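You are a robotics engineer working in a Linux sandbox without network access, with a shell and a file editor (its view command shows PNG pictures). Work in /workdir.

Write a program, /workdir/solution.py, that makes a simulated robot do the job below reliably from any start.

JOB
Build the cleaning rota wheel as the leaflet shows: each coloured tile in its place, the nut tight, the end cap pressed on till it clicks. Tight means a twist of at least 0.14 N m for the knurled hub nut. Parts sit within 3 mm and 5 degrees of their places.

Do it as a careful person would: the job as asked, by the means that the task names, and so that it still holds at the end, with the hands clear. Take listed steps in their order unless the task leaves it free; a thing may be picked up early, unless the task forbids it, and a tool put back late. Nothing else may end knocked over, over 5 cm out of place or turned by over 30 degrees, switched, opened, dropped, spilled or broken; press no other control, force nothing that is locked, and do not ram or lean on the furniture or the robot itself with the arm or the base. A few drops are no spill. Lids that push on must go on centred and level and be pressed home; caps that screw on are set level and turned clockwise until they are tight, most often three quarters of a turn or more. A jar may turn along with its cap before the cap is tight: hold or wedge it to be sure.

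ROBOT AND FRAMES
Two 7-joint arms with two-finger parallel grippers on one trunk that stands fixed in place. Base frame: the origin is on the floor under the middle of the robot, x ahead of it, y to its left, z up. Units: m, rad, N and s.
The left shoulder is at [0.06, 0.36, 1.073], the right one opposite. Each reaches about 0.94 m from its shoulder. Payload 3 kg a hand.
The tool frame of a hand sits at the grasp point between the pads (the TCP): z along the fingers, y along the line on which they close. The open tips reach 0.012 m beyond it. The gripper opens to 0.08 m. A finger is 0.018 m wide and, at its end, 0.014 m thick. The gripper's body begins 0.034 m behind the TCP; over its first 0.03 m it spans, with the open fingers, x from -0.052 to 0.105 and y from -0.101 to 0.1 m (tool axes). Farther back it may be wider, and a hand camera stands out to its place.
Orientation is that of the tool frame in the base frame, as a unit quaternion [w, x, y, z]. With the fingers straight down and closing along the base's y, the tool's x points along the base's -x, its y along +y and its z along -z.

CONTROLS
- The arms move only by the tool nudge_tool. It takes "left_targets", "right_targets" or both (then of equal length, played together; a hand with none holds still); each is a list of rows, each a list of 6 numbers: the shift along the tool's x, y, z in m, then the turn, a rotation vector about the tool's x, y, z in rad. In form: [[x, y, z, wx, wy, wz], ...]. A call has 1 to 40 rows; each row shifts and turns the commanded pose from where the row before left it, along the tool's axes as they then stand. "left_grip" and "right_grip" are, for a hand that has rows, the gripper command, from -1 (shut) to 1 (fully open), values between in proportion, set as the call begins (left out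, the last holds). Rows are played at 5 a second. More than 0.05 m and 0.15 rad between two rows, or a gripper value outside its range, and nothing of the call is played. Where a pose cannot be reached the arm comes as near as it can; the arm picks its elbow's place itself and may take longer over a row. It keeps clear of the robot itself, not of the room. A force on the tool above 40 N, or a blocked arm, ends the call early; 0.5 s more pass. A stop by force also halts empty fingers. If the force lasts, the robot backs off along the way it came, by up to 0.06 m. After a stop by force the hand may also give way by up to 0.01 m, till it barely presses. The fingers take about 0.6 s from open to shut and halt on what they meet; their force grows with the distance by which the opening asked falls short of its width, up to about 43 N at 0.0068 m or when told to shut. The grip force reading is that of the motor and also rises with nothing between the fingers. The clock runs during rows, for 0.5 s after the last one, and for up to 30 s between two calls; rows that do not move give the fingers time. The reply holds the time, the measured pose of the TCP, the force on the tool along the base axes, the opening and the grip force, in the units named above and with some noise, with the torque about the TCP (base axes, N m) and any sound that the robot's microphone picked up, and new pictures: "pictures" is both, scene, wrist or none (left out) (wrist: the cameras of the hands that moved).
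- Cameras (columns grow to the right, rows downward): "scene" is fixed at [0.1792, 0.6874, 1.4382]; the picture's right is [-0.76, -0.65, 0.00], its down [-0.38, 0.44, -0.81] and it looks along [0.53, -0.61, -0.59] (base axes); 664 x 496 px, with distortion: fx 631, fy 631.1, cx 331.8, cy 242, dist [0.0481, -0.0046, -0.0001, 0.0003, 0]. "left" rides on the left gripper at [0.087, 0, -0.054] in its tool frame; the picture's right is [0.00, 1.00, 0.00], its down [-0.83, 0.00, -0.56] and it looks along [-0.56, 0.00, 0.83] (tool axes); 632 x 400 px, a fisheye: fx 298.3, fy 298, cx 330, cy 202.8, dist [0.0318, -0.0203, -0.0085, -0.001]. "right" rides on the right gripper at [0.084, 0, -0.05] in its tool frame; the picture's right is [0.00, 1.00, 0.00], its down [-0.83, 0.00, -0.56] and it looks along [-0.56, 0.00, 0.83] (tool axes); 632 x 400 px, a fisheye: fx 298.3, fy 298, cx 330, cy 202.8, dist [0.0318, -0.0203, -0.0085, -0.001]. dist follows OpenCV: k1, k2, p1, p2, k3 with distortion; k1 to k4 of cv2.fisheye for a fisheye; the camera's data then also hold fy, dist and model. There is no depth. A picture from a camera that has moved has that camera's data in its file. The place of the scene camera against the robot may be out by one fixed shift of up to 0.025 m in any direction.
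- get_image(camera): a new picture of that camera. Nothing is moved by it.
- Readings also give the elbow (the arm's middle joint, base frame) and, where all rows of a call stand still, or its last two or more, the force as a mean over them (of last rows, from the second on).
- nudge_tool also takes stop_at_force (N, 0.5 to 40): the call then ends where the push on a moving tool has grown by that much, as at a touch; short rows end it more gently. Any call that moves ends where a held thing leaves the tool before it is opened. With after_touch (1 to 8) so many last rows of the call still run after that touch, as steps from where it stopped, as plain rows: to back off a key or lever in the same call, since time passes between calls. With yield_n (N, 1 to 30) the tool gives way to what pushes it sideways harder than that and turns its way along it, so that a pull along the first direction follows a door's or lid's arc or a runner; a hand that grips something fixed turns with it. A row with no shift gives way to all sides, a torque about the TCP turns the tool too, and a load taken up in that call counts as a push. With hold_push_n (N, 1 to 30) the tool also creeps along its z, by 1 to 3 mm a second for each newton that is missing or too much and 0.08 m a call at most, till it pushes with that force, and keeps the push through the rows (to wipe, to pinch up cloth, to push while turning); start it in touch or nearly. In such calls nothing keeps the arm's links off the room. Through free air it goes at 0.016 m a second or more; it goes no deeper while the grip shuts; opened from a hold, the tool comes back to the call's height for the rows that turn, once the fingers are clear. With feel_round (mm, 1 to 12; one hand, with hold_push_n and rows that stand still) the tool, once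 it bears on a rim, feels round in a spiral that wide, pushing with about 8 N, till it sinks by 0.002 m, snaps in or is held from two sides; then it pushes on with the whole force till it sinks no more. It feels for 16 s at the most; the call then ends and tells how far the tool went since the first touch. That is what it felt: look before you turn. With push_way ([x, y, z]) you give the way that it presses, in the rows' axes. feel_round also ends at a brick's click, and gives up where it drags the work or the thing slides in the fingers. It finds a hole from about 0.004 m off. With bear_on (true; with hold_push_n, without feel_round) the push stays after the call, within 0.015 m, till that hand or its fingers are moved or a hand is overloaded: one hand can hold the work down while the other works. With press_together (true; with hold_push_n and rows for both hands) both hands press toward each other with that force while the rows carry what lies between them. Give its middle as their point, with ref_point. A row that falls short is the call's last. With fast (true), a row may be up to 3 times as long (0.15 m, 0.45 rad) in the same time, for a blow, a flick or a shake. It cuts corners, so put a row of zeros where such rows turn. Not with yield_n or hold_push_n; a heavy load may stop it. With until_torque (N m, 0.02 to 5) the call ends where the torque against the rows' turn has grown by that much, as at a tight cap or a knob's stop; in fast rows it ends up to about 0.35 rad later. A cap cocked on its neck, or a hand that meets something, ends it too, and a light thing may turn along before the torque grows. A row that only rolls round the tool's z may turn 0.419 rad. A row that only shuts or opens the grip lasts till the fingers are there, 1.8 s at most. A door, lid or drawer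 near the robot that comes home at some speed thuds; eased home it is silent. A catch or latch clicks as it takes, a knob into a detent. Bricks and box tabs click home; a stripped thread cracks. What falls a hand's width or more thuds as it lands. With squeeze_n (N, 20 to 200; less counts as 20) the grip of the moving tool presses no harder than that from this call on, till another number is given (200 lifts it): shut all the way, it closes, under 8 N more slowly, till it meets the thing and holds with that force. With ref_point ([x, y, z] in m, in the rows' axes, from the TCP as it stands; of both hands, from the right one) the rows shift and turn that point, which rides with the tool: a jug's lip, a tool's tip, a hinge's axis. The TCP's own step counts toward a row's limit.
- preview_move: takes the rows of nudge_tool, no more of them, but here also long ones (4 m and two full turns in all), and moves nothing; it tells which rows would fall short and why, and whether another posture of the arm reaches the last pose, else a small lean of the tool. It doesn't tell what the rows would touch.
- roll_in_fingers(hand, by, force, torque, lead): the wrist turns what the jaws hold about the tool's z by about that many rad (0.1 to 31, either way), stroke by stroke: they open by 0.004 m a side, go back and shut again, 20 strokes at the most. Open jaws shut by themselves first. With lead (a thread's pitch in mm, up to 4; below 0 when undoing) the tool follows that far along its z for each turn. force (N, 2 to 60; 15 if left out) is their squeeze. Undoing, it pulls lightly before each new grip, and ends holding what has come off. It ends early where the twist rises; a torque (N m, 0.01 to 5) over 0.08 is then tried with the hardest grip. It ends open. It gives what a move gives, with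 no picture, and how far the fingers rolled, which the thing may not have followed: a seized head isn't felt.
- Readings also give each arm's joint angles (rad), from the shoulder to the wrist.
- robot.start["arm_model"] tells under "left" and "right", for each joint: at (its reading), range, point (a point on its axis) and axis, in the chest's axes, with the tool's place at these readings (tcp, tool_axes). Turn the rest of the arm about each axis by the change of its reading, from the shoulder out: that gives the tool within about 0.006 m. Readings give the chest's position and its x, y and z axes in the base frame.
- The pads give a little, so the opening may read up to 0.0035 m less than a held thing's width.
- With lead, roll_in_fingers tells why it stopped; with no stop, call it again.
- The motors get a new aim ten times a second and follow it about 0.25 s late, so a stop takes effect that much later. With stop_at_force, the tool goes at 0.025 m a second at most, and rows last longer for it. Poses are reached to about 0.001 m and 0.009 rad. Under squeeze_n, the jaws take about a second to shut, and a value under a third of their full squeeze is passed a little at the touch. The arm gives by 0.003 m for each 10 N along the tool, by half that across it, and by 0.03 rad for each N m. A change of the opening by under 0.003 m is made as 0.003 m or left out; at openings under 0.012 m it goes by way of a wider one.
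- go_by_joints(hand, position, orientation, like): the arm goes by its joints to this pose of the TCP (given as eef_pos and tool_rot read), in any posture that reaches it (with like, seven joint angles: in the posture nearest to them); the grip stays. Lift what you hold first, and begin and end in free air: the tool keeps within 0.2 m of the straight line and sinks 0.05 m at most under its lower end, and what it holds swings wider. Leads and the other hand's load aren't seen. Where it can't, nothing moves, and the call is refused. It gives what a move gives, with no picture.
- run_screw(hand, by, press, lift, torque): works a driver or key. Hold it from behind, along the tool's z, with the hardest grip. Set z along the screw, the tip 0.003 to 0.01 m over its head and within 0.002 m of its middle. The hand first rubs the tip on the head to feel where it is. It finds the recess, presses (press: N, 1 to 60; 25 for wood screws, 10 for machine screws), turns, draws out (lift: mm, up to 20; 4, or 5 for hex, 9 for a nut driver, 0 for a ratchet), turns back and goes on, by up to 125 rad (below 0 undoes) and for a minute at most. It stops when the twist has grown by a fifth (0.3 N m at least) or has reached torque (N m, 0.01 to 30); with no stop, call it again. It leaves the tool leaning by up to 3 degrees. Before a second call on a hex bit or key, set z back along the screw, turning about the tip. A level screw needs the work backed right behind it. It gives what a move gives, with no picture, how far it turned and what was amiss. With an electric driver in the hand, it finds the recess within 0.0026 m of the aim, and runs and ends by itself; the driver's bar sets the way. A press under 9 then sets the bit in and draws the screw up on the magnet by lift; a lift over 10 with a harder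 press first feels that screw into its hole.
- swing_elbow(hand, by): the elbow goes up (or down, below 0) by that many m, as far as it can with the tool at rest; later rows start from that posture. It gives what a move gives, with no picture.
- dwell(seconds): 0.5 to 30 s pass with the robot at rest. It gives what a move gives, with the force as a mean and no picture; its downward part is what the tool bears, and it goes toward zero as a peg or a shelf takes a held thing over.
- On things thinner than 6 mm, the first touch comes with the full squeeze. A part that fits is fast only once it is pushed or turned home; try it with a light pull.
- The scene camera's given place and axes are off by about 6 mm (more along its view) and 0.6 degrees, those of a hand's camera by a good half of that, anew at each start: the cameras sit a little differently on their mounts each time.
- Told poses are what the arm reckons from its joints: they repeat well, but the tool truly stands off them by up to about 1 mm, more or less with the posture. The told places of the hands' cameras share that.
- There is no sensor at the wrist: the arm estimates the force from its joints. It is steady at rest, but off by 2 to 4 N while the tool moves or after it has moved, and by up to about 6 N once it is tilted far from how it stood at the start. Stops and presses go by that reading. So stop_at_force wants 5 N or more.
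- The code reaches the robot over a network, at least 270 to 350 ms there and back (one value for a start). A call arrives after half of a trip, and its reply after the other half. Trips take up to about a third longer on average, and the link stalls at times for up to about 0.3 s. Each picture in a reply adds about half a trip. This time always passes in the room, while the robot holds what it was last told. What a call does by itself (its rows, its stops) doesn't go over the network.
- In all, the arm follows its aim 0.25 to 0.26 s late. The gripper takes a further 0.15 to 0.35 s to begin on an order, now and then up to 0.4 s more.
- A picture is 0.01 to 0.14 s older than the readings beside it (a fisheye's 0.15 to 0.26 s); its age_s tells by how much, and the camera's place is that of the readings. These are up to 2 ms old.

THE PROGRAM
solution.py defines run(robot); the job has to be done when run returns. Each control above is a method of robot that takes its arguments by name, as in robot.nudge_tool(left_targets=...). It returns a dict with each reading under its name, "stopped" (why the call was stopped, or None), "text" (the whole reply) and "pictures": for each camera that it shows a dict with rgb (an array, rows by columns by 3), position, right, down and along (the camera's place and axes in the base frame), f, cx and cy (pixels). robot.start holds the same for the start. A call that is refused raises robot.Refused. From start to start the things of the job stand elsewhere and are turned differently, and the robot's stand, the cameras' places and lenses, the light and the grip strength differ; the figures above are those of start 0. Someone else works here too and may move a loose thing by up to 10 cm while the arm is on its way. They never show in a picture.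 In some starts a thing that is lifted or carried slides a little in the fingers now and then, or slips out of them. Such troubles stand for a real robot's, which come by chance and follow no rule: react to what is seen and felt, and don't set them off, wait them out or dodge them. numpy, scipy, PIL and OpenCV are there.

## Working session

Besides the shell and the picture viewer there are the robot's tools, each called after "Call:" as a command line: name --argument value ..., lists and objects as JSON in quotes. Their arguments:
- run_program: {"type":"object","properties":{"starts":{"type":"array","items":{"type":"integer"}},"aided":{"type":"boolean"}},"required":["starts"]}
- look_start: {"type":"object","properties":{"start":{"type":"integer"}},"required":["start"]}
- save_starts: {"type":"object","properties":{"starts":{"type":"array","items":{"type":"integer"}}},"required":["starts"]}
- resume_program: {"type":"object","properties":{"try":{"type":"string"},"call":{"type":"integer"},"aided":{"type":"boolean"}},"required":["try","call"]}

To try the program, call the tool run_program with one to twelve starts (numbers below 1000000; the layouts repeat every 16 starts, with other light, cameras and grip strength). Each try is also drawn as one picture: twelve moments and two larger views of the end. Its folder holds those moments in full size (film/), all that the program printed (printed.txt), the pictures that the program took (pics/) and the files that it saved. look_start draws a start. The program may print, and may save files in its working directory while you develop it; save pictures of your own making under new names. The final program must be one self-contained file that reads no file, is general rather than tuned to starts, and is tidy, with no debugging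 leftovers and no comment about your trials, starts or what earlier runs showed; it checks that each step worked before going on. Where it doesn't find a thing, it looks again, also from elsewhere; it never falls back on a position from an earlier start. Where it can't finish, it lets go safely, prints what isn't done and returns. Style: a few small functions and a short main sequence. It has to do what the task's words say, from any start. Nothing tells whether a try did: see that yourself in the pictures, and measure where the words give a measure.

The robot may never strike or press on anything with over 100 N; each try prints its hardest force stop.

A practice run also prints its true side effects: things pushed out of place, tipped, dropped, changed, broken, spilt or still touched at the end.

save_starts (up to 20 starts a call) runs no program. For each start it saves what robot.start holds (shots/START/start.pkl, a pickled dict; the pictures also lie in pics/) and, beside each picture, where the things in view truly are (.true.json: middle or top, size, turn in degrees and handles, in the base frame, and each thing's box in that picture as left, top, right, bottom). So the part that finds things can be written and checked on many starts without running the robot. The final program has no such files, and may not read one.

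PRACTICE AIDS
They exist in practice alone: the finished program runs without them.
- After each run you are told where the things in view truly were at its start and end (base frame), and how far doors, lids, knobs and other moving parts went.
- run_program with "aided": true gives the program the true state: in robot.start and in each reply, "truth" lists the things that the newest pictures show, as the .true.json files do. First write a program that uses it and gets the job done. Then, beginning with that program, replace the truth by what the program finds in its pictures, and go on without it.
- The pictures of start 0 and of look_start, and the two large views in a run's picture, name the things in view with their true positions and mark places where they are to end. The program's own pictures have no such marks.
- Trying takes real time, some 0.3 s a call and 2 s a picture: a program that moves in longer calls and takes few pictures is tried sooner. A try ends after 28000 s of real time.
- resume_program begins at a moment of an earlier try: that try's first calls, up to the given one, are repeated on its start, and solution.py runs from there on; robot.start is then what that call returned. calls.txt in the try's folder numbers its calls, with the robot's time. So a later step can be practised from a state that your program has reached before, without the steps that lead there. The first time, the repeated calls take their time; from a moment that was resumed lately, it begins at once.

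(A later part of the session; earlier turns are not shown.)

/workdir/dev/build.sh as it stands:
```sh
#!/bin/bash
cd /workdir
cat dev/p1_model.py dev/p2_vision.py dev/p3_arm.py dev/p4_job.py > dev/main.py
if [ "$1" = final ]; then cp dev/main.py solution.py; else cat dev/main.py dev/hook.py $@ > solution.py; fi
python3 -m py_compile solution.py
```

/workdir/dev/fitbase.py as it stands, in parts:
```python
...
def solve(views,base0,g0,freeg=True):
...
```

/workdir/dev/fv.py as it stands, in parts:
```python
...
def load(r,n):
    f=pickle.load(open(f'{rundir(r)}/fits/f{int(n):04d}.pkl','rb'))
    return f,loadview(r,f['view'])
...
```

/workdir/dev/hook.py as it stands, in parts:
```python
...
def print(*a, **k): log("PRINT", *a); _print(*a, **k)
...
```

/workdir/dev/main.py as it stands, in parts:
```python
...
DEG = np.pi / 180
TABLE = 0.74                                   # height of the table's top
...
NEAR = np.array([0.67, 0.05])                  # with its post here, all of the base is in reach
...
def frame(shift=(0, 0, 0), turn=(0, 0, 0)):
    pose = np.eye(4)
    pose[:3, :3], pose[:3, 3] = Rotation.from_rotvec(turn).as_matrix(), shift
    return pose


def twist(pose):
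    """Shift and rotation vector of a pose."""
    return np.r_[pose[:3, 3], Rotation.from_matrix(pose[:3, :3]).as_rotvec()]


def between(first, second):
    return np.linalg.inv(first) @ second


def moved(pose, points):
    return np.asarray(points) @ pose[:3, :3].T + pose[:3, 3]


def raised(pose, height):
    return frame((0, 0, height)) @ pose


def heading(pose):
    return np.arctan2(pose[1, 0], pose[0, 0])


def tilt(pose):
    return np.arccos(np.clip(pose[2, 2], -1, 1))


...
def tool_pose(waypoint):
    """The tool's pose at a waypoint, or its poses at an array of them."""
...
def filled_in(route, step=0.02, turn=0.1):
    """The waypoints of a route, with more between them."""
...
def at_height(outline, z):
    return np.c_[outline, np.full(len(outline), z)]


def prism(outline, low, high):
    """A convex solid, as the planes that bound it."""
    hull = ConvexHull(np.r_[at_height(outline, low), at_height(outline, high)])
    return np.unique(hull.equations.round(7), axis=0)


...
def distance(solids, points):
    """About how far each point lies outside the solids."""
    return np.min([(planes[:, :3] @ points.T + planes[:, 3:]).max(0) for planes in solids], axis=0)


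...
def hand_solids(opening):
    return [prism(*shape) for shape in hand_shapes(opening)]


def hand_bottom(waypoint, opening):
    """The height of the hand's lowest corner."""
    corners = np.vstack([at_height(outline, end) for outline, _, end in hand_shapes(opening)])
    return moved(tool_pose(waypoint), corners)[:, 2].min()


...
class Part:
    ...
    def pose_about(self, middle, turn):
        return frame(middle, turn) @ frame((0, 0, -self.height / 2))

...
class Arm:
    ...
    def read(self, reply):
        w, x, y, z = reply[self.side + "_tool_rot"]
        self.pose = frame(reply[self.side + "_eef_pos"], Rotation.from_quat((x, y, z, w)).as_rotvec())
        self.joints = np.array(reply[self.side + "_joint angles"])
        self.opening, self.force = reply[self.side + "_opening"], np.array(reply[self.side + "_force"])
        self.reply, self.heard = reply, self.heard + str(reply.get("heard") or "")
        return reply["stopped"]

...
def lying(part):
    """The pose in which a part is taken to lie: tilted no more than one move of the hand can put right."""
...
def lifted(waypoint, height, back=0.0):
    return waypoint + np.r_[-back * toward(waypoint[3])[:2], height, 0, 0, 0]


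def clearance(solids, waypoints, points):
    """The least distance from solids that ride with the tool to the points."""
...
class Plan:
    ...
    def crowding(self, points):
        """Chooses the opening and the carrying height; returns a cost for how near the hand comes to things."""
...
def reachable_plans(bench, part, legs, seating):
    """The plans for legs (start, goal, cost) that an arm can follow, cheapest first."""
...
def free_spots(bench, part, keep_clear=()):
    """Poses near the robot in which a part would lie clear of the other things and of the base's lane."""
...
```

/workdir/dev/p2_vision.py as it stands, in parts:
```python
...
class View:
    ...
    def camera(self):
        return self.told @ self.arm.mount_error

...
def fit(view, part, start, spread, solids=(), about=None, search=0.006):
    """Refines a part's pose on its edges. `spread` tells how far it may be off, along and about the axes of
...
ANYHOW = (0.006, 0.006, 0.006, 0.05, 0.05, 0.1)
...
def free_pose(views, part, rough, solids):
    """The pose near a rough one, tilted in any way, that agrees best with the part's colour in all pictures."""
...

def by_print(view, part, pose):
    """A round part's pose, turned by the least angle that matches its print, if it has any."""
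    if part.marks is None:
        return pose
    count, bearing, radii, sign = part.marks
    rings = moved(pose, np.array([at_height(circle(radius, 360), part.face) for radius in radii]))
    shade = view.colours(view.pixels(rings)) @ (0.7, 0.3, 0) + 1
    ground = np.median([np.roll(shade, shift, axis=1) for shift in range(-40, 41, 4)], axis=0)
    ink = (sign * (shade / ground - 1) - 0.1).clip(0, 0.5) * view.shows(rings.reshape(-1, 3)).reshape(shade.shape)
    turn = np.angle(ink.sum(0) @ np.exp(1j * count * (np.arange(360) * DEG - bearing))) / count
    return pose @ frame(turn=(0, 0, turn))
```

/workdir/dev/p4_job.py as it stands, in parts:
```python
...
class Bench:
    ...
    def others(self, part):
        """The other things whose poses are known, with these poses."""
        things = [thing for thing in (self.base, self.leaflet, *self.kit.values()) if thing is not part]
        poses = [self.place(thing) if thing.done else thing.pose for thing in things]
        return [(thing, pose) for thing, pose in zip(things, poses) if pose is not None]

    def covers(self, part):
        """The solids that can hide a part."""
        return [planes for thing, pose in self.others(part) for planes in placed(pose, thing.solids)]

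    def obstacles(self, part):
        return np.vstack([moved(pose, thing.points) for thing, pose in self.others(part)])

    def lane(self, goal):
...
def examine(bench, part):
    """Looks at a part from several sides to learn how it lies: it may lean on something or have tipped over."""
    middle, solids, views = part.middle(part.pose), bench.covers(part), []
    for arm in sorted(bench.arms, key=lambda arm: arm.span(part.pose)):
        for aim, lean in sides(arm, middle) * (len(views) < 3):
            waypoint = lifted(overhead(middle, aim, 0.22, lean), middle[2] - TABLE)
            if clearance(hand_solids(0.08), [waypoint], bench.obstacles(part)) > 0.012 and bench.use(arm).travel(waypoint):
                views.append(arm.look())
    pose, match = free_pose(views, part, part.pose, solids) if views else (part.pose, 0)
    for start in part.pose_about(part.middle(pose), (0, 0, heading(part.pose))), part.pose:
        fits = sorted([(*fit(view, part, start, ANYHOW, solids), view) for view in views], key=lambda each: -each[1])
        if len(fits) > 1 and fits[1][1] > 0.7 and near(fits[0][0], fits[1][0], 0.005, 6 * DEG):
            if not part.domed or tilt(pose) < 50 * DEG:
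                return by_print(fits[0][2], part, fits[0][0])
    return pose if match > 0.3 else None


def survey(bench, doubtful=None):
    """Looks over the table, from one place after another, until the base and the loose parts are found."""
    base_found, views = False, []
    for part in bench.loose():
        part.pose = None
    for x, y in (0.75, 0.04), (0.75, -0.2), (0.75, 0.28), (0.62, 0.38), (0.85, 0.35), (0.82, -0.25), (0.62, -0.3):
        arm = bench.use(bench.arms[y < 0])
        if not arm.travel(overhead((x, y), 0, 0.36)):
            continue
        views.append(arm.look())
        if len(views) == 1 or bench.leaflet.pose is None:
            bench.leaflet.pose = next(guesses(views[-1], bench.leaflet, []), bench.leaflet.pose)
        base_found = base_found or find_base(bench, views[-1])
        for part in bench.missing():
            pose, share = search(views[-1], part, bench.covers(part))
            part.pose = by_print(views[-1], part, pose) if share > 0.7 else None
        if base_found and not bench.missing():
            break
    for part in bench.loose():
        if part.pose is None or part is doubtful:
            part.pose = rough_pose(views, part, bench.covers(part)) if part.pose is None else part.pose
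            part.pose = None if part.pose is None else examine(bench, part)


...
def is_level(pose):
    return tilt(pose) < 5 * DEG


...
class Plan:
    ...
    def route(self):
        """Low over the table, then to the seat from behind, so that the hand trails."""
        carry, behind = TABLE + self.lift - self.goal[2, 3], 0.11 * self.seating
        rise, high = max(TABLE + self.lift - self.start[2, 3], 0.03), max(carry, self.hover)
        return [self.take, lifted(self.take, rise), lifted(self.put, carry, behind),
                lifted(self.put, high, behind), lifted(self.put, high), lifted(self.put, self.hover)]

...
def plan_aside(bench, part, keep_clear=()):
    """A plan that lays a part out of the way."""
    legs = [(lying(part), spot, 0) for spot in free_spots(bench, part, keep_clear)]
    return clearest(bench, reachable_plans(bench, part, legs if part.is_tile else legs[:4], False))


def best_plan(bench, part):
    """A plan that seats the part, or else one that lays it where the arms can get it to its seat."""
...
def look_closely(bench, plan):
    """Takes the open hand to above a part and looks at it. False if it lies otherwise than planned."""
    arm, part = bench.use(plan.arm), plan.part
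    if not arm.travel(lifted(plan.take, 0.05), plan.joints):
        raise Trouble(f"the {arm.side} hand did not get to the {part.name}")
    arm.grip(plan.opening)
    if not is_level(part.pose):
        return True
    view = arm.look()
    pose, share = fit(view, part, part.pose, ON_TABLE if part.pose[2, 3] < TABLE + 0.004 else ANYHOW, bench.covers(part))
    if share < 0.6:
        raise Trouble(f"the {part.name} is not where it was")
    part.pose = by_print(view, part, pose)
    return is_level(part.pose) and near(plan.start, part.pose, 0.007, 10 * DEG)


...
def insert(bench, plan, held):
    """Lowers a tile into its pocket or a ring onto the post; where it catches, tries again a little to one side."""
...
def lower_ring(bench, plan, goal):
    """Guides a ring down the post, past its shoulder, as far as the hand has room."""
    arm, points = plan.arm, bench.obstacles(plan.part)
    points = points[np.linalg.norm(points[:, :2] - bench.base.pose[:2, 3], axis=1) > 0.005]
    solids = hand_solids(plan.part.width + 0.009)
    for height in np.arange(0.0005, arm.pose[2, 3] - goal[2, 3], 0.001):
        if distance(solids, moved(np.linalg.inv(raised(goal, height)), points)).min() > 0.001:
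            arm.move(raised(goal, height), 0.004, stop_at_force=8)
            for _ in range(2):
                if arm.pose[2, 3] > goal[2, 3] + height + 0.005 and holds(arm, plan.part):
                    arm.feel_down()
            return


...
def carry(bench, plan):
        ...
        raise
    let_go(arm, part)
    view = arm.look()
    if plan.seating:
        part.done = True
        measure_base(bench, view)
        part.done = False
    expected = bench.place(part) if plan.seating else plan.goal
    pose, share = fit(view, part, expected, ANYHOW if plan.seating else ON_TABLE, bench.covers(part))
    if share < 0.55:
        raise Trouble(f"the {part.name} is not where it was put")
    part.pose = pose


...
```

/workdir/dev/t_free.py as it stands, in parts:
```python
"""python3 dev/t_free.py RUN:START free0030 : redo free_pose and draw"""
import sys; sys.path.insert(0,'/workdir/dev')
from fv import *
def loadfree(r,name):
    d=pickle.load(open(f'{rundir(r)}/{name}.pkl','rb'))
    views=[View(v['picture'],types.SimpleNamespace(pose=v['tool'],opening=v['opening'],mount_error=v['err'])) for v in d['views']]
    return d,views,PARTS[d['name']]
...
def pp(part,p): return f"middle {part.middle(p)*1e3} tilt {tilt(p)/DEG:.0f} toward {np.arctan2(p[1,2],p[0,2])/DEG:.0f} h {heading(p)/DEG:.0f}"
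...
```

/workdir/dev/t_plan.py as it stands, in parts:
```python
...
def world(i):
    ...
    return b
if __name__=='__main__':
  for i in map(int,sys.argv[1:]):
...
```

```bash
cd /workdir; cut -c1-240 runs/019_start7/log.txt | grep -v "  \. \(go_by\|nudge . [0-9]*  t\)" | grep -v "fit#.*base\|^\[[0-9]*\] > \|< survey" | head -130
```

```text
[0] === DROP end cap -0.04 -0.2 0.04 0.0 (0, 0, 0)
[5]   . nudge r 1 {'right_grip': -0.25} t=820.5 [0.6416, -0.3029, 0.8065] F [-1.2, 1.4, -0.8] op 0.0302  
[6]   fit#1 end cap share=0.94 at [ 643.71 -300.92  739.86] h=0.0 tilt=0.0 change [ 1.18 -1.15 -0.08] r[-0.02 -0.01  0.  ]
[8]   . nudge r 5 {'stop_at_force': 9} t=824.9 [0.6414, -0.3033, 0.7566] F [-0.9, -0.2, 0.1] op 0.0302  
[9]   . nudge r 1 {'right_grip': -1.0} t=826.4 [0.6413, -0.3033, 0.7568] F [-0.9, -0.1, 0.1] op 0.0168  
[11]   . nudge r 1 {'right_grip': -0.175} t=832.1 [0.7099, -0.162, 0.7967] F [-0.9, -0.3, -1.4] op 0.0328  
[13] dropped: [([0.772, -0.154, 0.749], 90, -85.0)]
[17]   fit#3 end cap share=0.61 at [ 772.46 -153.37  739.97] h=0.0 tilt=0.0 change [ 0.46  2.63 -0.03] r[-0. -0.  0.]
[20]   fit#4 end cap share=0.83 at [ 772.95 -153.89  740.  ] h=0.0 tilt=0.0 change [ 0.95  2.11 -0.  ] r[ 0. -0.  0.]
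[39] < free_pose middle [ 772.15 -154.65  751.06] tilt 74 toward -175 h -11 TRUE [([0.772, -0.154, 0.749], 90, -85.0)] match 0.85 views 5 cpu 1.8
[39]   fit#5 end cap share=0.94 at [ 774.58 -154.88  740.4 ] h=-0.0 tilt=0.5 change [ 2.43 -0.23 -2.91] r[ 0.08 -0.53 -0.  ]
[39]   fit#6 end cap share=0.36 at [ 772.25 -153.62  740.59] h=0.0 tilt=1.4 change [ 0.1   1.02 -2.72] r[ 0.09 -1.38  0.01]
[39]   fit#7 end cap share=0.67 at [ 772.11 -154.26  743.79] h=-0.0 tilt=0.5 change [-0.03  0.38  0.48] r[-0.25 -0.49 -0.01]
[39]   fit#8 end cap share=0.56 at [ 771.76 -154.85  744.72] h=0.0 tilt=1.3 change [-0.39 -0.2   1.41] r[1.12 0.57 0.  ]
[39]   fit#9 end cap share=0.61 at [ 772.7  -156.45  741.94] h=0.0 tilt=1.2 change [ 0.55 -1.8  -1.37] r[-0.44 -1.14  0.02]
[39]   fit#10 end cap share=0.94 at [ 775.52 -154.86  738.97] h=0.0 tilt=0.3 change [ 2.57 -0.97 -1.03] r[ 0.17 -0.2   0.  ]
[39]   fit#11 end cap share=0.33 at [ 771.74 -154.68  739.1 ] h=0.0 tilt=0.4 change [-1.21 -0.79 -0.9 ] r[-0.05  0.38  0.  ]
[39]   fit#12 end cap share=0.69 at [ 772.31 -154.31  741.72] h=-0.0 tilt=1.4 change [-0.64 -0.43  1.73] r[ 0.49 -1.33  0.  ]
[39]   fit#13 end cap share=0.67 at [ 771.84 -154.33  744.99] h=-0.1 tilt=2.9 change [-1.12 -0.44  4.99] r[ 2.82 -0.44 -0.05]
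[39]   fit#14 end cap share=0.64 at [ 772.84 -156.21  740.96] h=-0.0 tilt=1.2 change [-0.11 -2.33  0.97] r[-0.85 -0.81 -0.01]
[39] < examine middle [ 772.15 -154.65  751.06] tilt 74 toward -175 h -11 TRUE [([0.772, -0.154, 0.749], 90, -85.0)] cpu 2.1
[39] after survey middle [ 772.15 -154.65  751.06] tilt 74 toward -175 h -11 TRUE [([0.772, -0.154, 0.749], 90, -85.0)]
[39] < plan_aside right take [ 0.77 -0.16  0.76] aim -179->-179 lean -30->40 roll -5 back 0.004 open 0.034 lift 0.04 seating False goal [ 0.54 -0.14] cost 1.6 q [ 0.52  0.62 -0.23  1.85  0.24  0.17  0.1 ] cpu 0.6
[43]   . nudge r 1 {'right_grip': -0.15} t=901.0 [0.7652, -0.1551, 0.8086] F [-1.0, 0.1, 0.3] op 0.0328  
[45]   . nudge r 5 {'stop_at_force': 9} t=904.1 [0.7647, -0.1556, 0.7579] F [-2.3, 1.0, 0.3] op 0.0328  
[46]   . nudge r 1 {'right_grip': -1.0} t=905.5 [0.7647, -0.1553, 0.7577] F [-2.1, 1.0, 0.2] op 0.0168  
[48]   . nudge r 7 {'stop_at_force': 7} t=912.9 [0.5438, -0.1398, 0.7604] F [0.1, -1.9, 0.4] op 0.0168  stopped in row 7 (right hand): the force on the tool changed by as much as was asked; the commanded pose now lies on the row's line, as 
[49]   . nudge r 1 {'right_grip': -0.325} t=914.2 [0.5438, -0.1398, 0.7604] F [-0.1, -1.9, -0.4] op 0.0268  
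[51]   fit#15 end cap share=0.83 at [ 539.75 -140.61  739.97] h=0.5 tilt=0.0 change [ 0.75 -0.62 -0.03] r[ 0.   -0.02  0.  ]
[51] === RECOVERED middle [ 539.75 -140.61  747.72] tilt 0 toward -167 h 1 TRUE [([0.539, -0.14, 0.748], 0, -86.0)]
[51] === DROP end cap -0.02 -0.11 0.113 0.0 (0, 0, 0)
[55]   . nudge r 1 {'right_grip': -0.25} t=925.2 [0.5384, -0.1382, 0.8065] F [-2.5, -1.2, -1.6] op 0.0298  
[56]   fit#16 end cap share=0.78 at [ 539.13 -140.27  739.94] h=0.5 tilt=0.0 change [-0.62  0.35 -0.03] r[0.   0.01 0.  ]
[58]   . nudge r 5 {'stop_at_force': 9} t=929.5 [0.5372, -0.138, 0.7566] F [-0.9, -0.9, -0.6] op 0.0298  
[59]   . nudge r 1 {'right_grip': -1.0} t=931.0 [0.5371, -0.1377, 0.7568] F [-0.6, 0.2, -0.9] op 0.0172  
[61]   . nudge r 1 {'right_grip': -0.175} t=936.3 [0.7151, -0.0658, 0.868] F [-0.9, -0.1, 0.4] op 0.0332  
[63] dropped: [([0.73, -0.137, 0.748], 0, -20.0)]
[67]   fit#18 end cap share=0.86 at [ 729.6  -135.98  739.95] h=0.0 tilt=0.0 change [ 1.6   2.02 -0.05] r[-0.01 -0.    0.  ]
[87] < free_pose middle [ 729.87 -137.9   748.72] tilt 8 toward -44 h 0 TRUE [([0.73, -0.137, 0.748], 0, -20.0)] match 0.86 views 5 cpu 2.0
[87]   fit#19 end cap share=1.00 at [ 732.51 -137.93  736.03] h=0.0 tilt=1.1 change [ 2.64 -0.03 -4.94] r[ 0.21 -1.09  0.  ]
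[87]   fit#20 end cap share=0.97 at [ 730.06 -141.79  734.43] h=0.0 tilt=1.5 change [ 0.2  -3.88 -6.54] r[-1.23 -0.94 -0.01]
[87]   fit#21 end cap share=1.00 at [ 730.27 -137.77  741.09] h=0.1 tilt=1.4 change [0.4  0.14 0.12] r[-1.32 -0.32  0.07]
[87]   fit#22 end cap share=1.00 at [ 730.43 -137.68  741.57] h=0.1 tilt=2.6 change [0.56 0.22 0.59] r[ 0.86 -2.44  0.09]
[87]   fit#23 end cap share=1.00 at [ 730.09 -134.79  736.28] h=0.0 tilt=1.0 change [ 0.23  3.11 -4.69] r[ 0.65 -0.81  0.  ]
[87]   fit#24 end cap share=1.00 at [ 732.68 -137.93  735.75] h=-0.0 tilt=1.1 change [ 3.08 -1.95 -4.21] r[ 0.25 -1.02  0.  ]
[87]   fit#25 end cap share=0.97 at [ 730.06 -141.67  734.6 ] h=0.0 tilt=1.5 change [ 0.46 -5.69 -5.36] r[-1.16 -0.95  0.  ]
[87]   fit#26 end cap share=1.00 at [ 730.17 -137.32  741.4 ] h=0.0 tilt=0.2 change [ 0.57 -1.33  1.44] r[ 0.17 -0.05  0.  ]
[87]   fit#27 end cap share=1.00 at [ 729.72 -137.9   741.59] h=0.0 tilt=0.2 change [ 0.12 -1.91  1.64] r[0.06 0.16 0.01]
[87]   fit#28 end cap share=1.00 at [ 730.07 -134.37  735.65] h=0.0 tilt=0.9 change [ 0.47  1.61 -4.31] r[ 0.55 -0.77  0.01]
[87] < examine middle [ 729.87 -137.9   748.72] tilt 8 toward -44 h 0 TRUE [([0.73, -0.137, 0.748], 0, -20.0)] cpu 2.4
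[87] after survey middle [ 729.87 -137.9   748.72] tilt 8 toward -44 h 0 TRUE [([0.73, -0.137, 0.748], 0, -20.0)]
[87] < plan_aside right take [ 0.73 -0.14  0.76] aim 135->135 lean 23->15 roll 0 back 0.002 open 0.034 lift 0.04 seating False goal [ 0.62 -0.14] cost 0.0 q [0.15 0.81 0.13 1.27 0.26 1.29 0.93] cpu 3.1
[91]   . nudge r 1 {'right_grip': -0.15} t=1000.7 [0.7315, -0.1396, 0.8066] F [1.0, -0.1, -1.1] op 0.0332  
[93]   . nudge r 5 {'stop_at_force': 9} t=1003.8 [0.7315, -0.1399, 0.7564] F [-0.5, -0.3, 0.1] op 0.0332  
[94]   . nudge r 1 {'right_grip': -1.0} t=1005.3 [0.7316, -0.1399, 0.7565] F [-0.6, -0.3, 0.1] op 0.017  
[96]   . nudge r 7 {'stop_at_force': 7} t=1010.6 [0.6201, -0.142, 0.7582] F [-0.2, -0.7, 1.1] op 0.017  stopped in row 7 (right hand): the force on the tool changed by as much as was asked; the commanded pose now lies on the row's line, as 
[97]   . nudge r 1 {'right_grip': -0.325} t=1011.9 [0.62, -0.1419, 0.7582] F [-0.3, -0.5, 0.9] op 0.027  
[99]   fit#29 end cap share=1.00 at [ 620.22 -141.14  739.85] h=-0.1 tilt=0.0 change [ 1.22 -1.14 -0.15] r[-0.01 -0.01  0.  ]
[99] === RECOVERED middle [ 620.22 -141.14  747.6 ] tilt 0 toward 135 h -0 TRUE [([0.619, -0.14, 0.748], 0, -20.0)]
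[99] === DROP end cap -0.02 -0.04 0.113 0.0 (0, 0, 0)
[103]   . nudge r 1 {'right_grip': -0.25} t=1024.5 [0.6169, -0.1385, 0.8064] F [-1.9, -0.2, -1.4] op 0.03  
[104]   fit#30 end cap share=0.94 at [ 619.42 -140.56  739.83] h=-0.1 tilt=0.0 change [-0.8   0.58 -0.02] r[ 0.    0.01 -0.  ]
[106]   . nudge r 5 {'stop_at_force': 9} t=1028.8 [0.6174, -0.1371, 0.7556] F [-1.4, 0.5, -1.0] op 0.03  
[107]   . nudge r 1 {'right_grip': -1.0} t=1030.3 [0.6174, -0.1372, 0.7558] F [-0.5, -0.1, -1.0] op 0.017  
[109]   . nudge r 1 {'right_grip': -0.175} t=1035.4 [0.7052, 0.0035, 0.8691] F [-2.2, 0.3, -1.8] op 0.033  
[111] dropped: [([0.708, 0.003, 0.785], 0, 19.0)]
[130] < rough_pose middle [708.     4.   781.75] tilt 0 toward 0 h 0 TRUE [([0.708, 0.003, 0.785], 0, 19.0)] cpu 7.4
[143] < free_pose middle [708.85   3.43 783.32] tilt 3 toward 74 h -0 TRUE [([0.708, 0.003, 0.785], 0, 19.0)] match 0.89 views 4 cpu 1.4
[143]   fit#32 end cap share=0.84 at [710.56   3.43 772.7 ] h=-0.0 tilt=0.5 change [ 1.71 -0.   -2.87] r[ 0.39 -0.3  -0.01]
[143]   fit#33 end cap share=1.00 at [709.03   4.22 771.17] h=0.0 tilt=0.1 change [ 0.18  0.79 -4.4 ] r[-0.1   0.11  0.  ]
[143]   fit#34 end cap share=0.95 at [708.82   3.91 773.98] h=0.0 tilt=0.1 change [-0.03  0.49 -1.59] r[-0.01 -0.11  0.  ]
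[143]   fit#35 end cap share=0.95 at [709.3    4.27 775.7 ] h=-0.0 tilt=0.8 change [0.45 0.85 0.13] r[-0.1  -0.75 -0.  ]
[143] < examine middle [709.05   4.23 778.92] tilt 0 toward 41 h 0 TRUE [([0.708, 0.003, 0.785], 0, 19.0)] cpu 1.7
[143] after survey middle [709.05   4.23 778.92] tilt 0 toward 41 h 0 TRUE [([0.708, 0.003, 0.785], 0, 19.0)]
[143] < plan_aside None cpu 1.9
[146]   . nudge l 1 {'left_grip': 0.15} t=1133.5 [0.7228, 0.0444, 0.8753] F [0.2, 0.0, -1.3] op 0.0456  
[148]   . nudge l 7 {'stop_at_force': 9} t=1137.0 [0.7241, 0.0447, 0.8451] F [-0.9, 0.9, -0.2] op 0.0456  
[149]   . nudge l 1 {'left_grip': -1.0} t=1139.0 [0.7236, 0.0444, 0.8451] F [-2.9, 0.4, -0.2] op 0.0072  
[150]   . nudge l 10 {'stop_at_force': 25} t=1141.8 [0.7383, 0.0849, 0.8453] F [-1.6, -5.3, -1.1] op 0.0072  
[151]   . nudge l 1 {'left_grip': -0.25} t=1143.7 [0.7384, 0.085, 0.8454] F [-0.1, -0.3, -1.0] op 0.0302  
[153] < slide_base checkpoint 153 cpu 0.1
[153] < make_way <class 'NoneType'> cpu 0.1
[153] < plan_aside right take [0.71 0.   0.79] aim 45->48 lean 30->30 roll 0 back 0.003 open 0.034 lift 0.04 seating False goal [0.62 0.26] cost 1.3 q [-0.09  0.69  0.63  1.79 -0.53  0.32 -3.13] cpu 1.9
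[158]   . nudge r 1 {'right_grip': -0.15} t=1160.7 [0.7064, 0.0029, 0.8378] F [-1.7, -0.8, -0.9] op 0.033  
[159]   fit#38 end cap share=0.19 at [707.69   0.05 772.81] h=0.0 tilt=2.3 change [-1.35 -4.17  1.64] r[-1.86 -1.3  -0.02]
[159] PRINT the end cap is not where it was; looking again
[178] < rough_pose middle [724.    46.   781.75] tilt 0 toward 0 h 0 TRUE [([0.723, 0.043, 0.785], 0, 19.0)] cpu 7.6
[193] < free_pose middle [724.01  44.6  784.44] tilt 3 toward -109 h -0 TRUE [([0.723, 0.043, 0.785], 0, 19.0)] match 0.87 views 5 cpu 1.7
[193]   fit#40 end cap share=0.84 at [723.24  43.46 775.82] h=0.0 tilt=0.3 change [-0.78 -1.14 -0.87] r[-0.26 -0.2   0.  ]
[193]   fit#41 end cap share=0.94 at [724.4  45.9 773.9] h=-0.0 tilt=0.4 change [ 0.39  1.29 -2.79] r[ 0.34 -0.23  0.  ]
[193]   fit#42 end cap share=1.00 at [724.    44.95 770.06] h=0.0 tilt=0.1 change [-0.01  0.34 -6.63] r[0.02 0.15 0.  ]
[193]   fit#43 end cap share=0.95 at [723.5   44.24 773.74] h=0.0 tilt=0.3 change [-0.51 -0.36 -2.94] r[-0.15  0.23  0.  ]
[193]   fit#44 end cap share=0.95 at [723.82  44.85 775.8 ] h=0.0 tilt=0.8 change [-0.19  0.25 -0.89] r[-0.25 -0.73 -0.  ]
[193] < examine middle [724.02  44.94 777.81] tilt 0 toward -10 h 0 TRUE [([0.723, 0.043, 0.785], 0, 19.0)] cpu 2.0
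[193] < plan_aside None cpu 1.7
[196]   . nudge l 1 {'left_grip': 0.15} t=1267.2 [0.7385, 0.0851, 0.8737] F [0.1, -0.3, 0.1] op 0.0462  
[198]   . nudge l 6 {'stop_at_force': 9} t=1270.6 [0.7391, 0.0859, 0.845] F [0.1, 1.5, -0.4] op 0.0462  
[199]   . nudge l 1 {'left_grip': -1.0} t=1272.2 [0.7385, 0.0848, 0.8446] F [-2.2, 1.5, -1.1] op 0.0072  
[200]   . nudge l 10 {'stop_at_force': 25} t=1275.0 [0.7538, 0.125, 0.8444] F [-1.8, -6.4, -1.5] op 0.0072  
[201]   . nudge l 1 {'left_grip': -0.25} t=1276.9 [0.7538, 0.1249, 0.8445] F [-1.6, -1.3, -1.6] op 0.0302  
[203] < slide_base checkpoint 203 cpu 0.1
[203] < make_way <class 'NoneType'> cpu 0.1
[203] < plan_aside right take [0.72 0.04 0.79] aim 90->85 lean 30->30 roll -0 back 0.003 open 0.034 lift 0.04 seating False goal [0.54 0.22] cost 1.0 q [ 0.63  0.77 -0.22  1.36  0.8   0.92  1.59] cpu 1.9
[208]   . nudge r 1 {'right_grip': -0.15} t=1292.2 [0.7236, 0.0408, 0.8373] F [-1.2, -0.7, -1.6] op 0.033  
[209]   fit#47 end cap share=0.33 at [725.84  43.56 767.63] h=0.0 tilt=0.7 change [ 1.84 -1.38 -2.42] r[0.17 0.52 0.  ]
[209] PRINT the end cap is not where it was; looking again
[228] < rough_pose middle [740.    86.   781.75] tilt 0 toward 0 h 0 TRUE [([0.74, 0.083, 0.785], 0, 20.0)] cpu 7.2
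[243] < free_pose middle [740.23  84.8  784.12] tilt 4 toward -163 h -0 TRUE [([0.74, 0.083, 0.785], 0, 20.0)] match 0.89 views 5 cpu 2.5
[243]   fit#49 end cap share=0.83 at [739.88  83.92 774.78] h=-0.0 tilt=0.2 change [-0.34 -0.88 -1.59] r[-0.16  0.08 -0.  ]
[243]   fit#50 end cap share=1.00 at [740.52  86.52 773.2 ] h=-0.0 tilt=0.8 change [ 0.29  1.73 -3.17] r[ 0.55 -0.57  0.  ]
[243]   fit#51 end cap share=1.00 at [739.7   85.27 770.38] h=0.0 tilt=0.2 change [-0.53  0.47 -5.99] r[-0.1   0.13  0.  ]
[243]   fit#52 end cap share=0.95 at [739.68  84.22 772.38] h=0.0 tilt=0.3 change [-0.55 -0.58 -3.99] r[ 0.25 -0.04  0.  ]
[243]   fit#53 end cap share=0.95 at [740.23  84.91 775.67] h=0.0 tilt=1.3 change [ 0.    0.11 -0.71] r[-0.23 -1.32  0.  ]
[243] < examine middle [740.44  86.45 780.95] tilt 1 toward -136 h -0 TRUE [([0.74, 0.083, 0.785], 0, 20.0)] cpu 2.8
[243] < plan_aside None cpu 2.1
[243] PRINT no hand can get at the end cap; looking again
[260] < rough_pose middle [740.    86.   781.75] tilt 0 toward 0 h 0 TRUE [([0.74, 0.083, 0.785], 0, 20.0)] cpu 7.6
[275] < free_pose middle [740.01  84.64 783.93] tilt 2 toward 155 h 0 TRUE [([0.74, 0.083, 0.785], 0, 20.0)] match 0.88 views 5 cpu 1.7
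[275]   fit#55 end cap share=0.78 at [738.97  83.88 775.34] h=0.0 tilt=0.5 change [-1.04 -0.76 -0.84] r[-0.4  -0.22  0.  ]
[275]   fit#56 end cap share=1.00 at [740.36  86.87 773.09] h=0.0 tilt=0.9 change [ 0.35  2.23 -3.09] r[ 0.82 -0.3   0.  ]
[275]   fit#57 end cap share=1.00 at [739.83  85.1  770.93] h=0.0 tilt=0.2 change [-0.18  0.46 -5.25] r[-0.17  0.06  0.  ]
[275]   fit#58 end cap share=0.90 at [739.62  84.41 773.92] h=0.0 tilt=0.2 change [-0.4  -0.23 -2.27] r[0.05 0.14 0.  ]
[275]   fit#59 end cap share=0.95 at [739.74  84.83 775.24] h=0.0 tilt=0.7 change [-0.27  0.2  -0.94] r[-0.33 -0.66  0.  ]
[275] < examine middle [740.32  86.76 780.84] tilt 1 toward -110 h 0 TRUE [([0.74, 0.083, 0.785], 0, 20.0)] cpu 2.0
[275] < plan_aside None cpu 1.9
[275] PRINT no hand can get at the end cap; looking again
[292] < rough_pose middle [740.    86.   781.75] tilt 0 toward 0 h 0 TRUE [([0.74, 0.083, 0.785], 0, 20.0)] cpu 8.0
[307] < free_pose middle [740.34  84.87 783.91] tilt 7 toward -159 h -0 TRUE [([0.74, 0.083, 0.785], 0, 20.0)] match 0.89 views 5 cpu 2.0
[307]   fit#61 end cap share=0.83 at [740.29  84.44 774.41] h=0.0 tilt=0.6 change [-0.06 -0.44 -1.75] r[-0.36 -0.52  0.  ]
[307]   fit#62 end cap share=1.00 at [740.39  86.44 773.49] h=-0.0 tilt=0.7 change [ 0.05  1.57 -2.67] r[ 0.61 -0.41  0.  ]
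```

```bash
cd /workdir; python3 - <<'EOF'
p='dev/p2_vision.py'; s=open(p).read()
new='''def crossing(eyes, points):
    """The point nearest to all lines of sight from the eyes through the points."""
    rays = (points - eyes) / np.linalg.norm(points - eyes, axis=1, keepdims=True)
    across = np.eye(3) - 0.99 * rays[:, :, None] * rays[:, None]
    return np.linalg.solve(across.sum(0), np.einsum("nij,nj->i", across, points))


def exact_pose(views, part, rough, solids):
    """A part's pose by pictures from several sides, or None: first by its colour, then by its edges if they are clear."""
    pose, match = free_pose(views, part, rough, solids)
    level = part.pose_about(part.middle(pose), (0, 0, heading(pose if tilt(pose) < 30 * DEG else rough)))
    flat, leaning = ([fit(view, part, start, ANYHOW, solids) for view in views] for start in (level, pose))
    fits = flat if sum(share + 0.05 for _, share in flat) > sum(share for _, share in leaning) else leaning
    clear = [(share, view, found) for view, (found, share) in zip(views, fits) if share > 0.7]
    if len(clear) < 2 or (part.domed and tilt(pose) > 50 * DEG):
        return pose if match > 0.3 else None
    _, view, best = max(clear, key=lambda each: each[0])
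    middle = crossing(*np.array([(view.camera[:3, 3], part.middle(found)) for _, view, found in clear]).swapaxes(0, 1))
    return by_print(view, part, part.pose_about(middle, twist(best)[3:]))


def by_print('''
s=s.replace('def by_print(',new); open(p,'w').write(s)
p='dev/p4_job.py'; s=open(p).read()
old=s[s.index('    pose, match = free_pose(views, part, part.pose, solids) if views'):s.index('def survey(')]
s=s.replace(old,'''    return exact_pose(views, part, part.pose, solids) if views else None


''')
open(p,'w').write(s)
EOF
dev/build.sh; cat > dev/t_exact.py <<'EOF'
import sys; sys.path.insert(0,'/workdir/dev')
from t_free import *
import os
for f in sum([sorted(glob.glob(f'/workdir/runs/{int(r):03d}_*/free*.pkl'))[:6] for r in sys.argv[1:]],[]):
    r=f.split('/')[-2].replace('_start',':'); d,views,part=loadfree(r,os.path.basename(f)[:-4])
    w={"hub nut":"nut"}.get(part.name,part.name.split()[0])
    p=exact_pose(views,part,d['rough'],d['solids'])
    print(r,os.path.basename(f),part.name,[(t['centre'],t['tilt'],t['yaw']) for t in d['truth'] or [] if w in t['name']],None if p is None else pp(part,p))
EOF
python3 dev/t_exact.py 17 18 19
```

```text
017:6 free0030.pkl blue tile [([0.725, -0.094, 0.758], 14, 25.0)] middle [724.32 -93.48 758.76] tilt 15 toward -86 h -64
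017:6 free0071.pkl blue tile [([0.714, -0.086, 0.76], 17, 26.0)] middle [712.8  -85.03 760.25] tilt 17 toward -88 h -62
018:7 free0038.pkl hub nut [([0.691, -0.103, 0.755], 49, -113.0)] middle [ 691.31 -103.66  755.  ] tilt 49 toward -83 h 2
019:7 free0039.pkl end cap [([0.772, -0.154, 0.749], 90, -85.0)] middle [ 772.15 -154.65  751.06] tilt 74 toward -175 h -11
019:7 free0087.pkl end cap [([0.73, -0.137, 0.748], 0, -20.0)] middle [ 730.06 -137.76  747.72] tilt 1 toward -169 h 0
019:7 free0143.pkl end cap [([0.708, 0.003, 0.785], 0, 19.0)] middle [709.01   3.78 782.57] tilt 0 toward 42 h -0
019:7 free0193.pkl end cap [([0.723, 0.043, 0.785], 0, 19.0)] middle [723.81  44.36 783.06] tilt 0 toward -117 h -0
019:7 free0243.pkl end cap [([0.74, 0.083, 0.785], 0, 20.0)] middle [739.85  84.59 782.98] tilt 1 toward -141 h -0
019:7 free0275.pkl end cap [([0.74, 0.083, 0.785], 0, 20.0)] middle [739.71  84.65 782.79] tilt 1 toward -113 h 0
```

```bash
cd /workdir; python3 - <<'EOF'
p='dev/p4_job.py'; s=open(p).read()
s=s.replace('''    return exact_pose(views, part, part.pose, solids) if views else None
''','''    pose = exact_pose(views, part, part.pose, solids) if views else None
    if pose is not None and is_level(pose):
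        points = moved(np.linalg.inv(pose), bench.obstacles(part, post=False))
        under = points[distance([prism(part.outline, -0.004, 0.004)], points) < 0, 2]
        pose = raised(pose, under.max() if len(under) else 0)
    return pose
''')
s=s.replace('''    def obstacles(self, part):
        return np.vstack([moved(pose, thing.points) for thing, pose in self.others(part)])
''','''    def obstacles(self, part, post=True):
        points = np.vstack([moved(pose, thing.points) for thing, pose in self.others(part)])
        return points if post else points[np.linalg.norm(points[:, :2] - self.base.pose[:2, 3], axis=1) > 0.005]
''')
s=s.replace('''    arm, points = plan.arm, bench.obstacles(plan.part)
    points = points[np.linalg.norm(points[:, :2] - bench.base.pose[:2, 3], axis=1) > 0.005]
''','''    arm, points = plan.arm, bench.obstacles(plan.part, post=False)
''')
s=s.replace('''ON_TABLE if part.pose[2, 3] < TABLE + 0.004 else ANYHOW, bench.covers(part))''','''ON_TABLE, bench.covers(part))''')
open(p,'w').write(s)
EOF
dev/build.sh
cat > dev/t_drop.py <<'EOF'
"""offline: random landings along the carry route; can the planner cope?"""
import sys; sys.path.insert(0,'/workdir/dev')
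from t_plan import *
from scipy.optimize import linprog
def rest(b,p,xy,h):
    pts=b.obstacles(p); flat=frame((*xy,0),(0,0,h))
    loc=moved(np.linalg.inv(flat),pts); loc=loc[distance([prism(p.outline,-1,2)],loc)<0]
    loc=np.r_[loc,at_height(p.outline,TABLE)]
    r=linprog([1,0,0],A_ub=-np.c_[np.ones(len(loc)),loc[:,:2]],b_ub=-loc[:,2],bounds=[(None,None)]*3)
    z,a,c=r.x; n=np.array([-a,-c,1]); n/=np.linalg.norm(n); ax=np.cross((0,0,1),n); ang=np.arccos(n[2])
    if loc[:,2].max()-TABLE>0.07: return None
    R=frame(turn=ax/(np.linalg.norm(ax)+1e-12)*ang)
    pose=flat@frame((0,0,z))@R
    for _ in range(200):
        q=moved(np.linalg.inv(pose),pts)
        if distance(p.solids,q).min()>-0.0007 and moved(pose,p.corners)[:,2].min()>TABLE-0.0003: break
        pose=raised(pose,0.0005)
    return pose
def decide(b,p):
    pl=best_plan(b,p) if is_level(p.pose) else None
    if pl and pl.cost<6: return pl,'plan'
    pa=plan_aside(b,p)
    return (pl,'costly') if pl else (pa,'aside') if pa else (None,'NONE')
if __name__=='__main__':
  rng=np.random.default_rng(int(sys.argv[1])); fails=[]
  for n in range(int(sys.argv[2])):
    i=rng.integers(16); b=world(i); names=list(b.kit); k=rng.choice(sys.argv[3].split(',') if len(sys.argv)>3 else names)
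    for m in names[:names.index(k)]: b.kit[m].done=True
    if names.index(k)>=5 and k!='cap' and b.base.pose[0,3]>0.70: b.base.pose[:2,3]=NEAR
    p=b.kit[k]; pl=best_plan(b,p)
    if pl and not pl.seating and rng.random()<0.6: p.pose=pl.goal; pl=best_plan(b,p)
    if pl is None: print(i,k,'no first plan'); continue
    way=filled_in(pl.route()); w=way[rng.integers(len(way))]
    held=between(tool_pose(pl.take),pl.start); at=tool_pose(w)@held
    pose=rest(b,p,at[:2,3]+rng.normal(0,0.012,2),heading(at)+rng.normal(0,0.2))
    if pose is None or tilt(pose)>65*DEG: continue
    p.pose=pose; t=time.time(); pl,how=decide(b,p); loc=between(b.base.pose,pose)
    print(i,k,'at',(loc[:3,3]*1e3).round(),'tilt %.0f'%(tilt(pose)/DEG),how,'' if pl is None else '%.1f'%pl.cost,'%.0fs'%(time.time()-t),flush=True)
    if pl is None: fails.append((i,k,pose,b.base.pose))
  pickle.dump(fails,open(f'/tmp/fails{sys.argv[1]}.pkl','wb'))
EOF
export OMP_NUM_THREADS=1; (timeout 560 python3 dev/t_drop.py 1 110 > /tmp/d1.txt 2>&1 &); timeout 560 python3 dev/t_drop.py 2 110 > /tmp/d2.txt 2>&1; sleep 5; cat /tmp/d1.txt /tmp/d2.txt | wc -l; cat /tmp/d1.txt /tmp/d2.txt | grep -c aside;  cat /tmp/d1.txt /tmp/d2.txt | grep -v "plan \|aside"
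```

```text
208
60
7 collar at [ 90. 145.   0.] tilt 0 costly 7.1 7s
12 purple at [-69.  59.  27.] tilt 8 NONE  2s
4 yellow at [-99. 132.  13.] tilt 27 NONE  0s
5 red at [-85.  -2.  17.] tilt 8 NONE  1s
8 yellow at [-155.  140.    9.] tilt 14 NONE  1s
15 spacer at [ 24. -10.  14.] tilt 0 NONE  7s
4 collar at [-58. 102.  22.] tilt 42 NONE  3s
10 orange at [94. -6. 23.] tilt 18 NONE  3s
14 red at [ 57. 187.   8.] tilt 20 NONE  0s
7 green at [26. 93. 26.] tilt 7 NONE  2s
13 blue at [ -40. -159.    0.] tilt 0 NONE  3s
1 green at [24. 79. 27.] tilt 7 NONE  3s
9 green at [-15. 168.   0.] tilt 0 NONE  6s
```

```bash
cd /workdir; cat > dev/t_fail.py <<'EOF'
import sys; sys.path.insert(0,'/workdir/dev')
from t_drop import *
for f in sys.argv[1:]:
  for i,k,pose,base in pickle.load(open(f'/tmp/fails{f}.pkl','rb')):
    b=world(i); names=list(b.kit)
    for m in names[:names.index(k)]: b.kit[m].done=True
    b.base.pose=base; p=b.kit[k]; p.pose=pose; t=time.time()
    pl,how=decide(b,p); loc=between(b.base.pose,pose)
    print(i,k,'at',(loc[:3,3]*1e3).round(),'h %.0f'%(heading(loc)/DEG),'tilt %.0f'%(tilt(pose)/DEG),how,'' if pl is None else '%.1f'%pl.cost,'%.0fs'%(time.time()-t))
    if pl: continue
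    legs=[(lying(p),s,0) for s in free_spots(b,p)]; plans=reachable_plans(b,p,legs if p.is_tile else legs[:4],False); pts=b.obstacles(p)
    seen={}
    for pl in plans:
        key=(pl.arm.side,*np.round([pl.grasp[1]/DEG,pl.grasp[2]/DEG,pl.grasp[3]*1e3]).tolist())
        if key in seen: continue
        beside=pts[pts[:,2]>hand_bottom(pl.take,p.width)-0.0005]
        seen[key]=round(clearance(hand_solids(p.width+0.007),[lifted(pl.take,h) for h in (0,0.01,0.025)],beside)*1e3,1),round(pl.crowding(pts),1),plans.index(pl)
    print('    legs',len(legs),'plans',len(plans),sorted(((float(v[0]),float(v[1]),v[2],k) for k,v in seen.items()),reverse=True)[:4])
EOF
OMP_NUM_THREADS=1 python3 dev/t_fail.py 1 2
```

```text
12 purple at [-69.  59.  27.] h 126 tilt 8 NONE  2s
    legs 60 plans 311 [(18.0, 0.0, 125, ('right', -90.0, 15.0, 22.0)), (18.0, 0.0, 123, ('left', -90.0, 15.0, 22.0)), (9.8, 0.0, 102, ('left', -90.0, 30.0, 4.0)), (9.8, 0.0, 85, ('right', -90.0, 30.0, 4.0))]
4 yellow at [-99. 132.  13.] h -97 tilt 27 NONE  0s
    legs 48 plans 0 []
5 red at [-85.  -2.  17.] h 179 tilt 8 NONE  1s
    legs 36 plans 306 [(2.3, 8.2, 230, ('left', -90.0, 30.0, 4.0)), (1.5, 7.6, 115, ('left', 90.0, 15.0, 22.0)), (1.2, 7.9, 101, ('left', -90.0, 15.0, 22.0)), (-3.0, inf, 80, ('left', 90.0, 30.0, 4.0))]
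8 yellow at [-155.  140.    9.] h -115 tilt 14 NONE  1s
    legs 36 plans 226 [(20.0, 0.0, 67, ('left', -90.0, 15.0, 22.0)), (7.2, 0.9, 199, ('left', 90.0, 0.0, -22.0)), (-1.1, inf, 96, ('left', -90.0, 0.0, -22.0)), (-1.1, inf, 38, ('left', -90.0, 30.0, 4.0))]
15 spacer at [ 24. -10.  14.] h 12 tilt 0 NONE  7s
    legs 8 plans 665 [(1.6, 9.2, 184, ('right', 120.0, 15.0, 2.0)), (0.2, inf, 69, ('right', 120.0, 30.0, 3.0)), (-0.2, inf, 245, ('right', 120.0, 40.0, 4.0)), (-1.8, inf, 54, ('right', 105.0, 30.0, 3.0))]
4 collar at [-58. 102.  22.] h -6 tilt 42 NONE  3s
    legs 8 plans 483 [(4.2, 0.9, 162, ('left', 60.0, 30.0, 8.0)), (4.2, 0.9, 101, ('right', 60.0, 30.0, 8.0)), (3.7, inf, 244, ('left', 60.0, 40.0, 9.0)), (3.7, inf, 221, ('right', 60.0, 40.0, 9.0))]
10 orange at [94. -6. 23.] h -12 tilt 18 NONE  3s
    legs 96 plans 666 [(1.8, 6.1, 167, ('left', -90.0, 30.0, 4.0)), (0.6, inf, 1, ('left', -90.0, 15.0, 0.0)), (-0.1, inf, 238, ('left', -90.0, 15.0, 22.0)), (-1.0, inf, 360, ('left', 90.0, 0.0, -22.0))]
14 red at [ 57. 187.   8.] h -163 tilt 20 NONE  0s
    legs 36 plans 0 []
7 green at [26. 93. 26.] h 65 tilt 7 NONE  3s
    legs 96 plans 535 [(12.8, 0.0, 181, ('left', -90.0, 15.0, 22.0)), (5.1, 0.9, 127, ('left', -90.0, 30.0, 4.0)), (3.7, 3.0, 242, ('left', 90.0, 0.0, -22.0)), (-4.6, inf, 0, ('left', -90.0, 15.0, 0.0))]
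13 blue at [ -40. -159.    0.] h -76 tilt 0 NONE  3s
    legs 36 plans 226 [(-4.2, inf, 122, ('left', 90.0, 15.0, 22.0)), (-4.5, inf, 165, ('left', -90.0, 15.0, 0.0)), (-4.6, inf, 105, ('left', 90.0, 30.0, 4.0)), (-4.8, inf, 96, ('left', -90.0, 0.0, -22.0))]
1 green at [24. 79. 27.] h 72 tilt 7 NONE  3s
    legs 96 plans 458 [(2.5, 5.2, 212, ('left', -90.0, 0.0, -22.0)), (0.5, inf, 154, ('left', -90.0, 15.0, 22.0)), (-5.3, inf, 114, ('left', -90.0, 30.0, 4.0)), (-6.1, inf, 375, ('left', 90.0, 15.0, 0.0))]
9 green at [-15. 168.   0.] h 103 tilt 0 NONE  6s
    legs 96 plans 750 [(2.2, 5.5, 466, ('left', -90.0, 0.0, -22.0)), (1.7, 6.3, 309, ('left', 90.0, 15.0, 22.0)), (-1.3, inf, 224, ('left', 90.0, 30.0, 4.0)), (-1.8, inf, 730, ('right', -90.0, 15.0, 0.0))]
```

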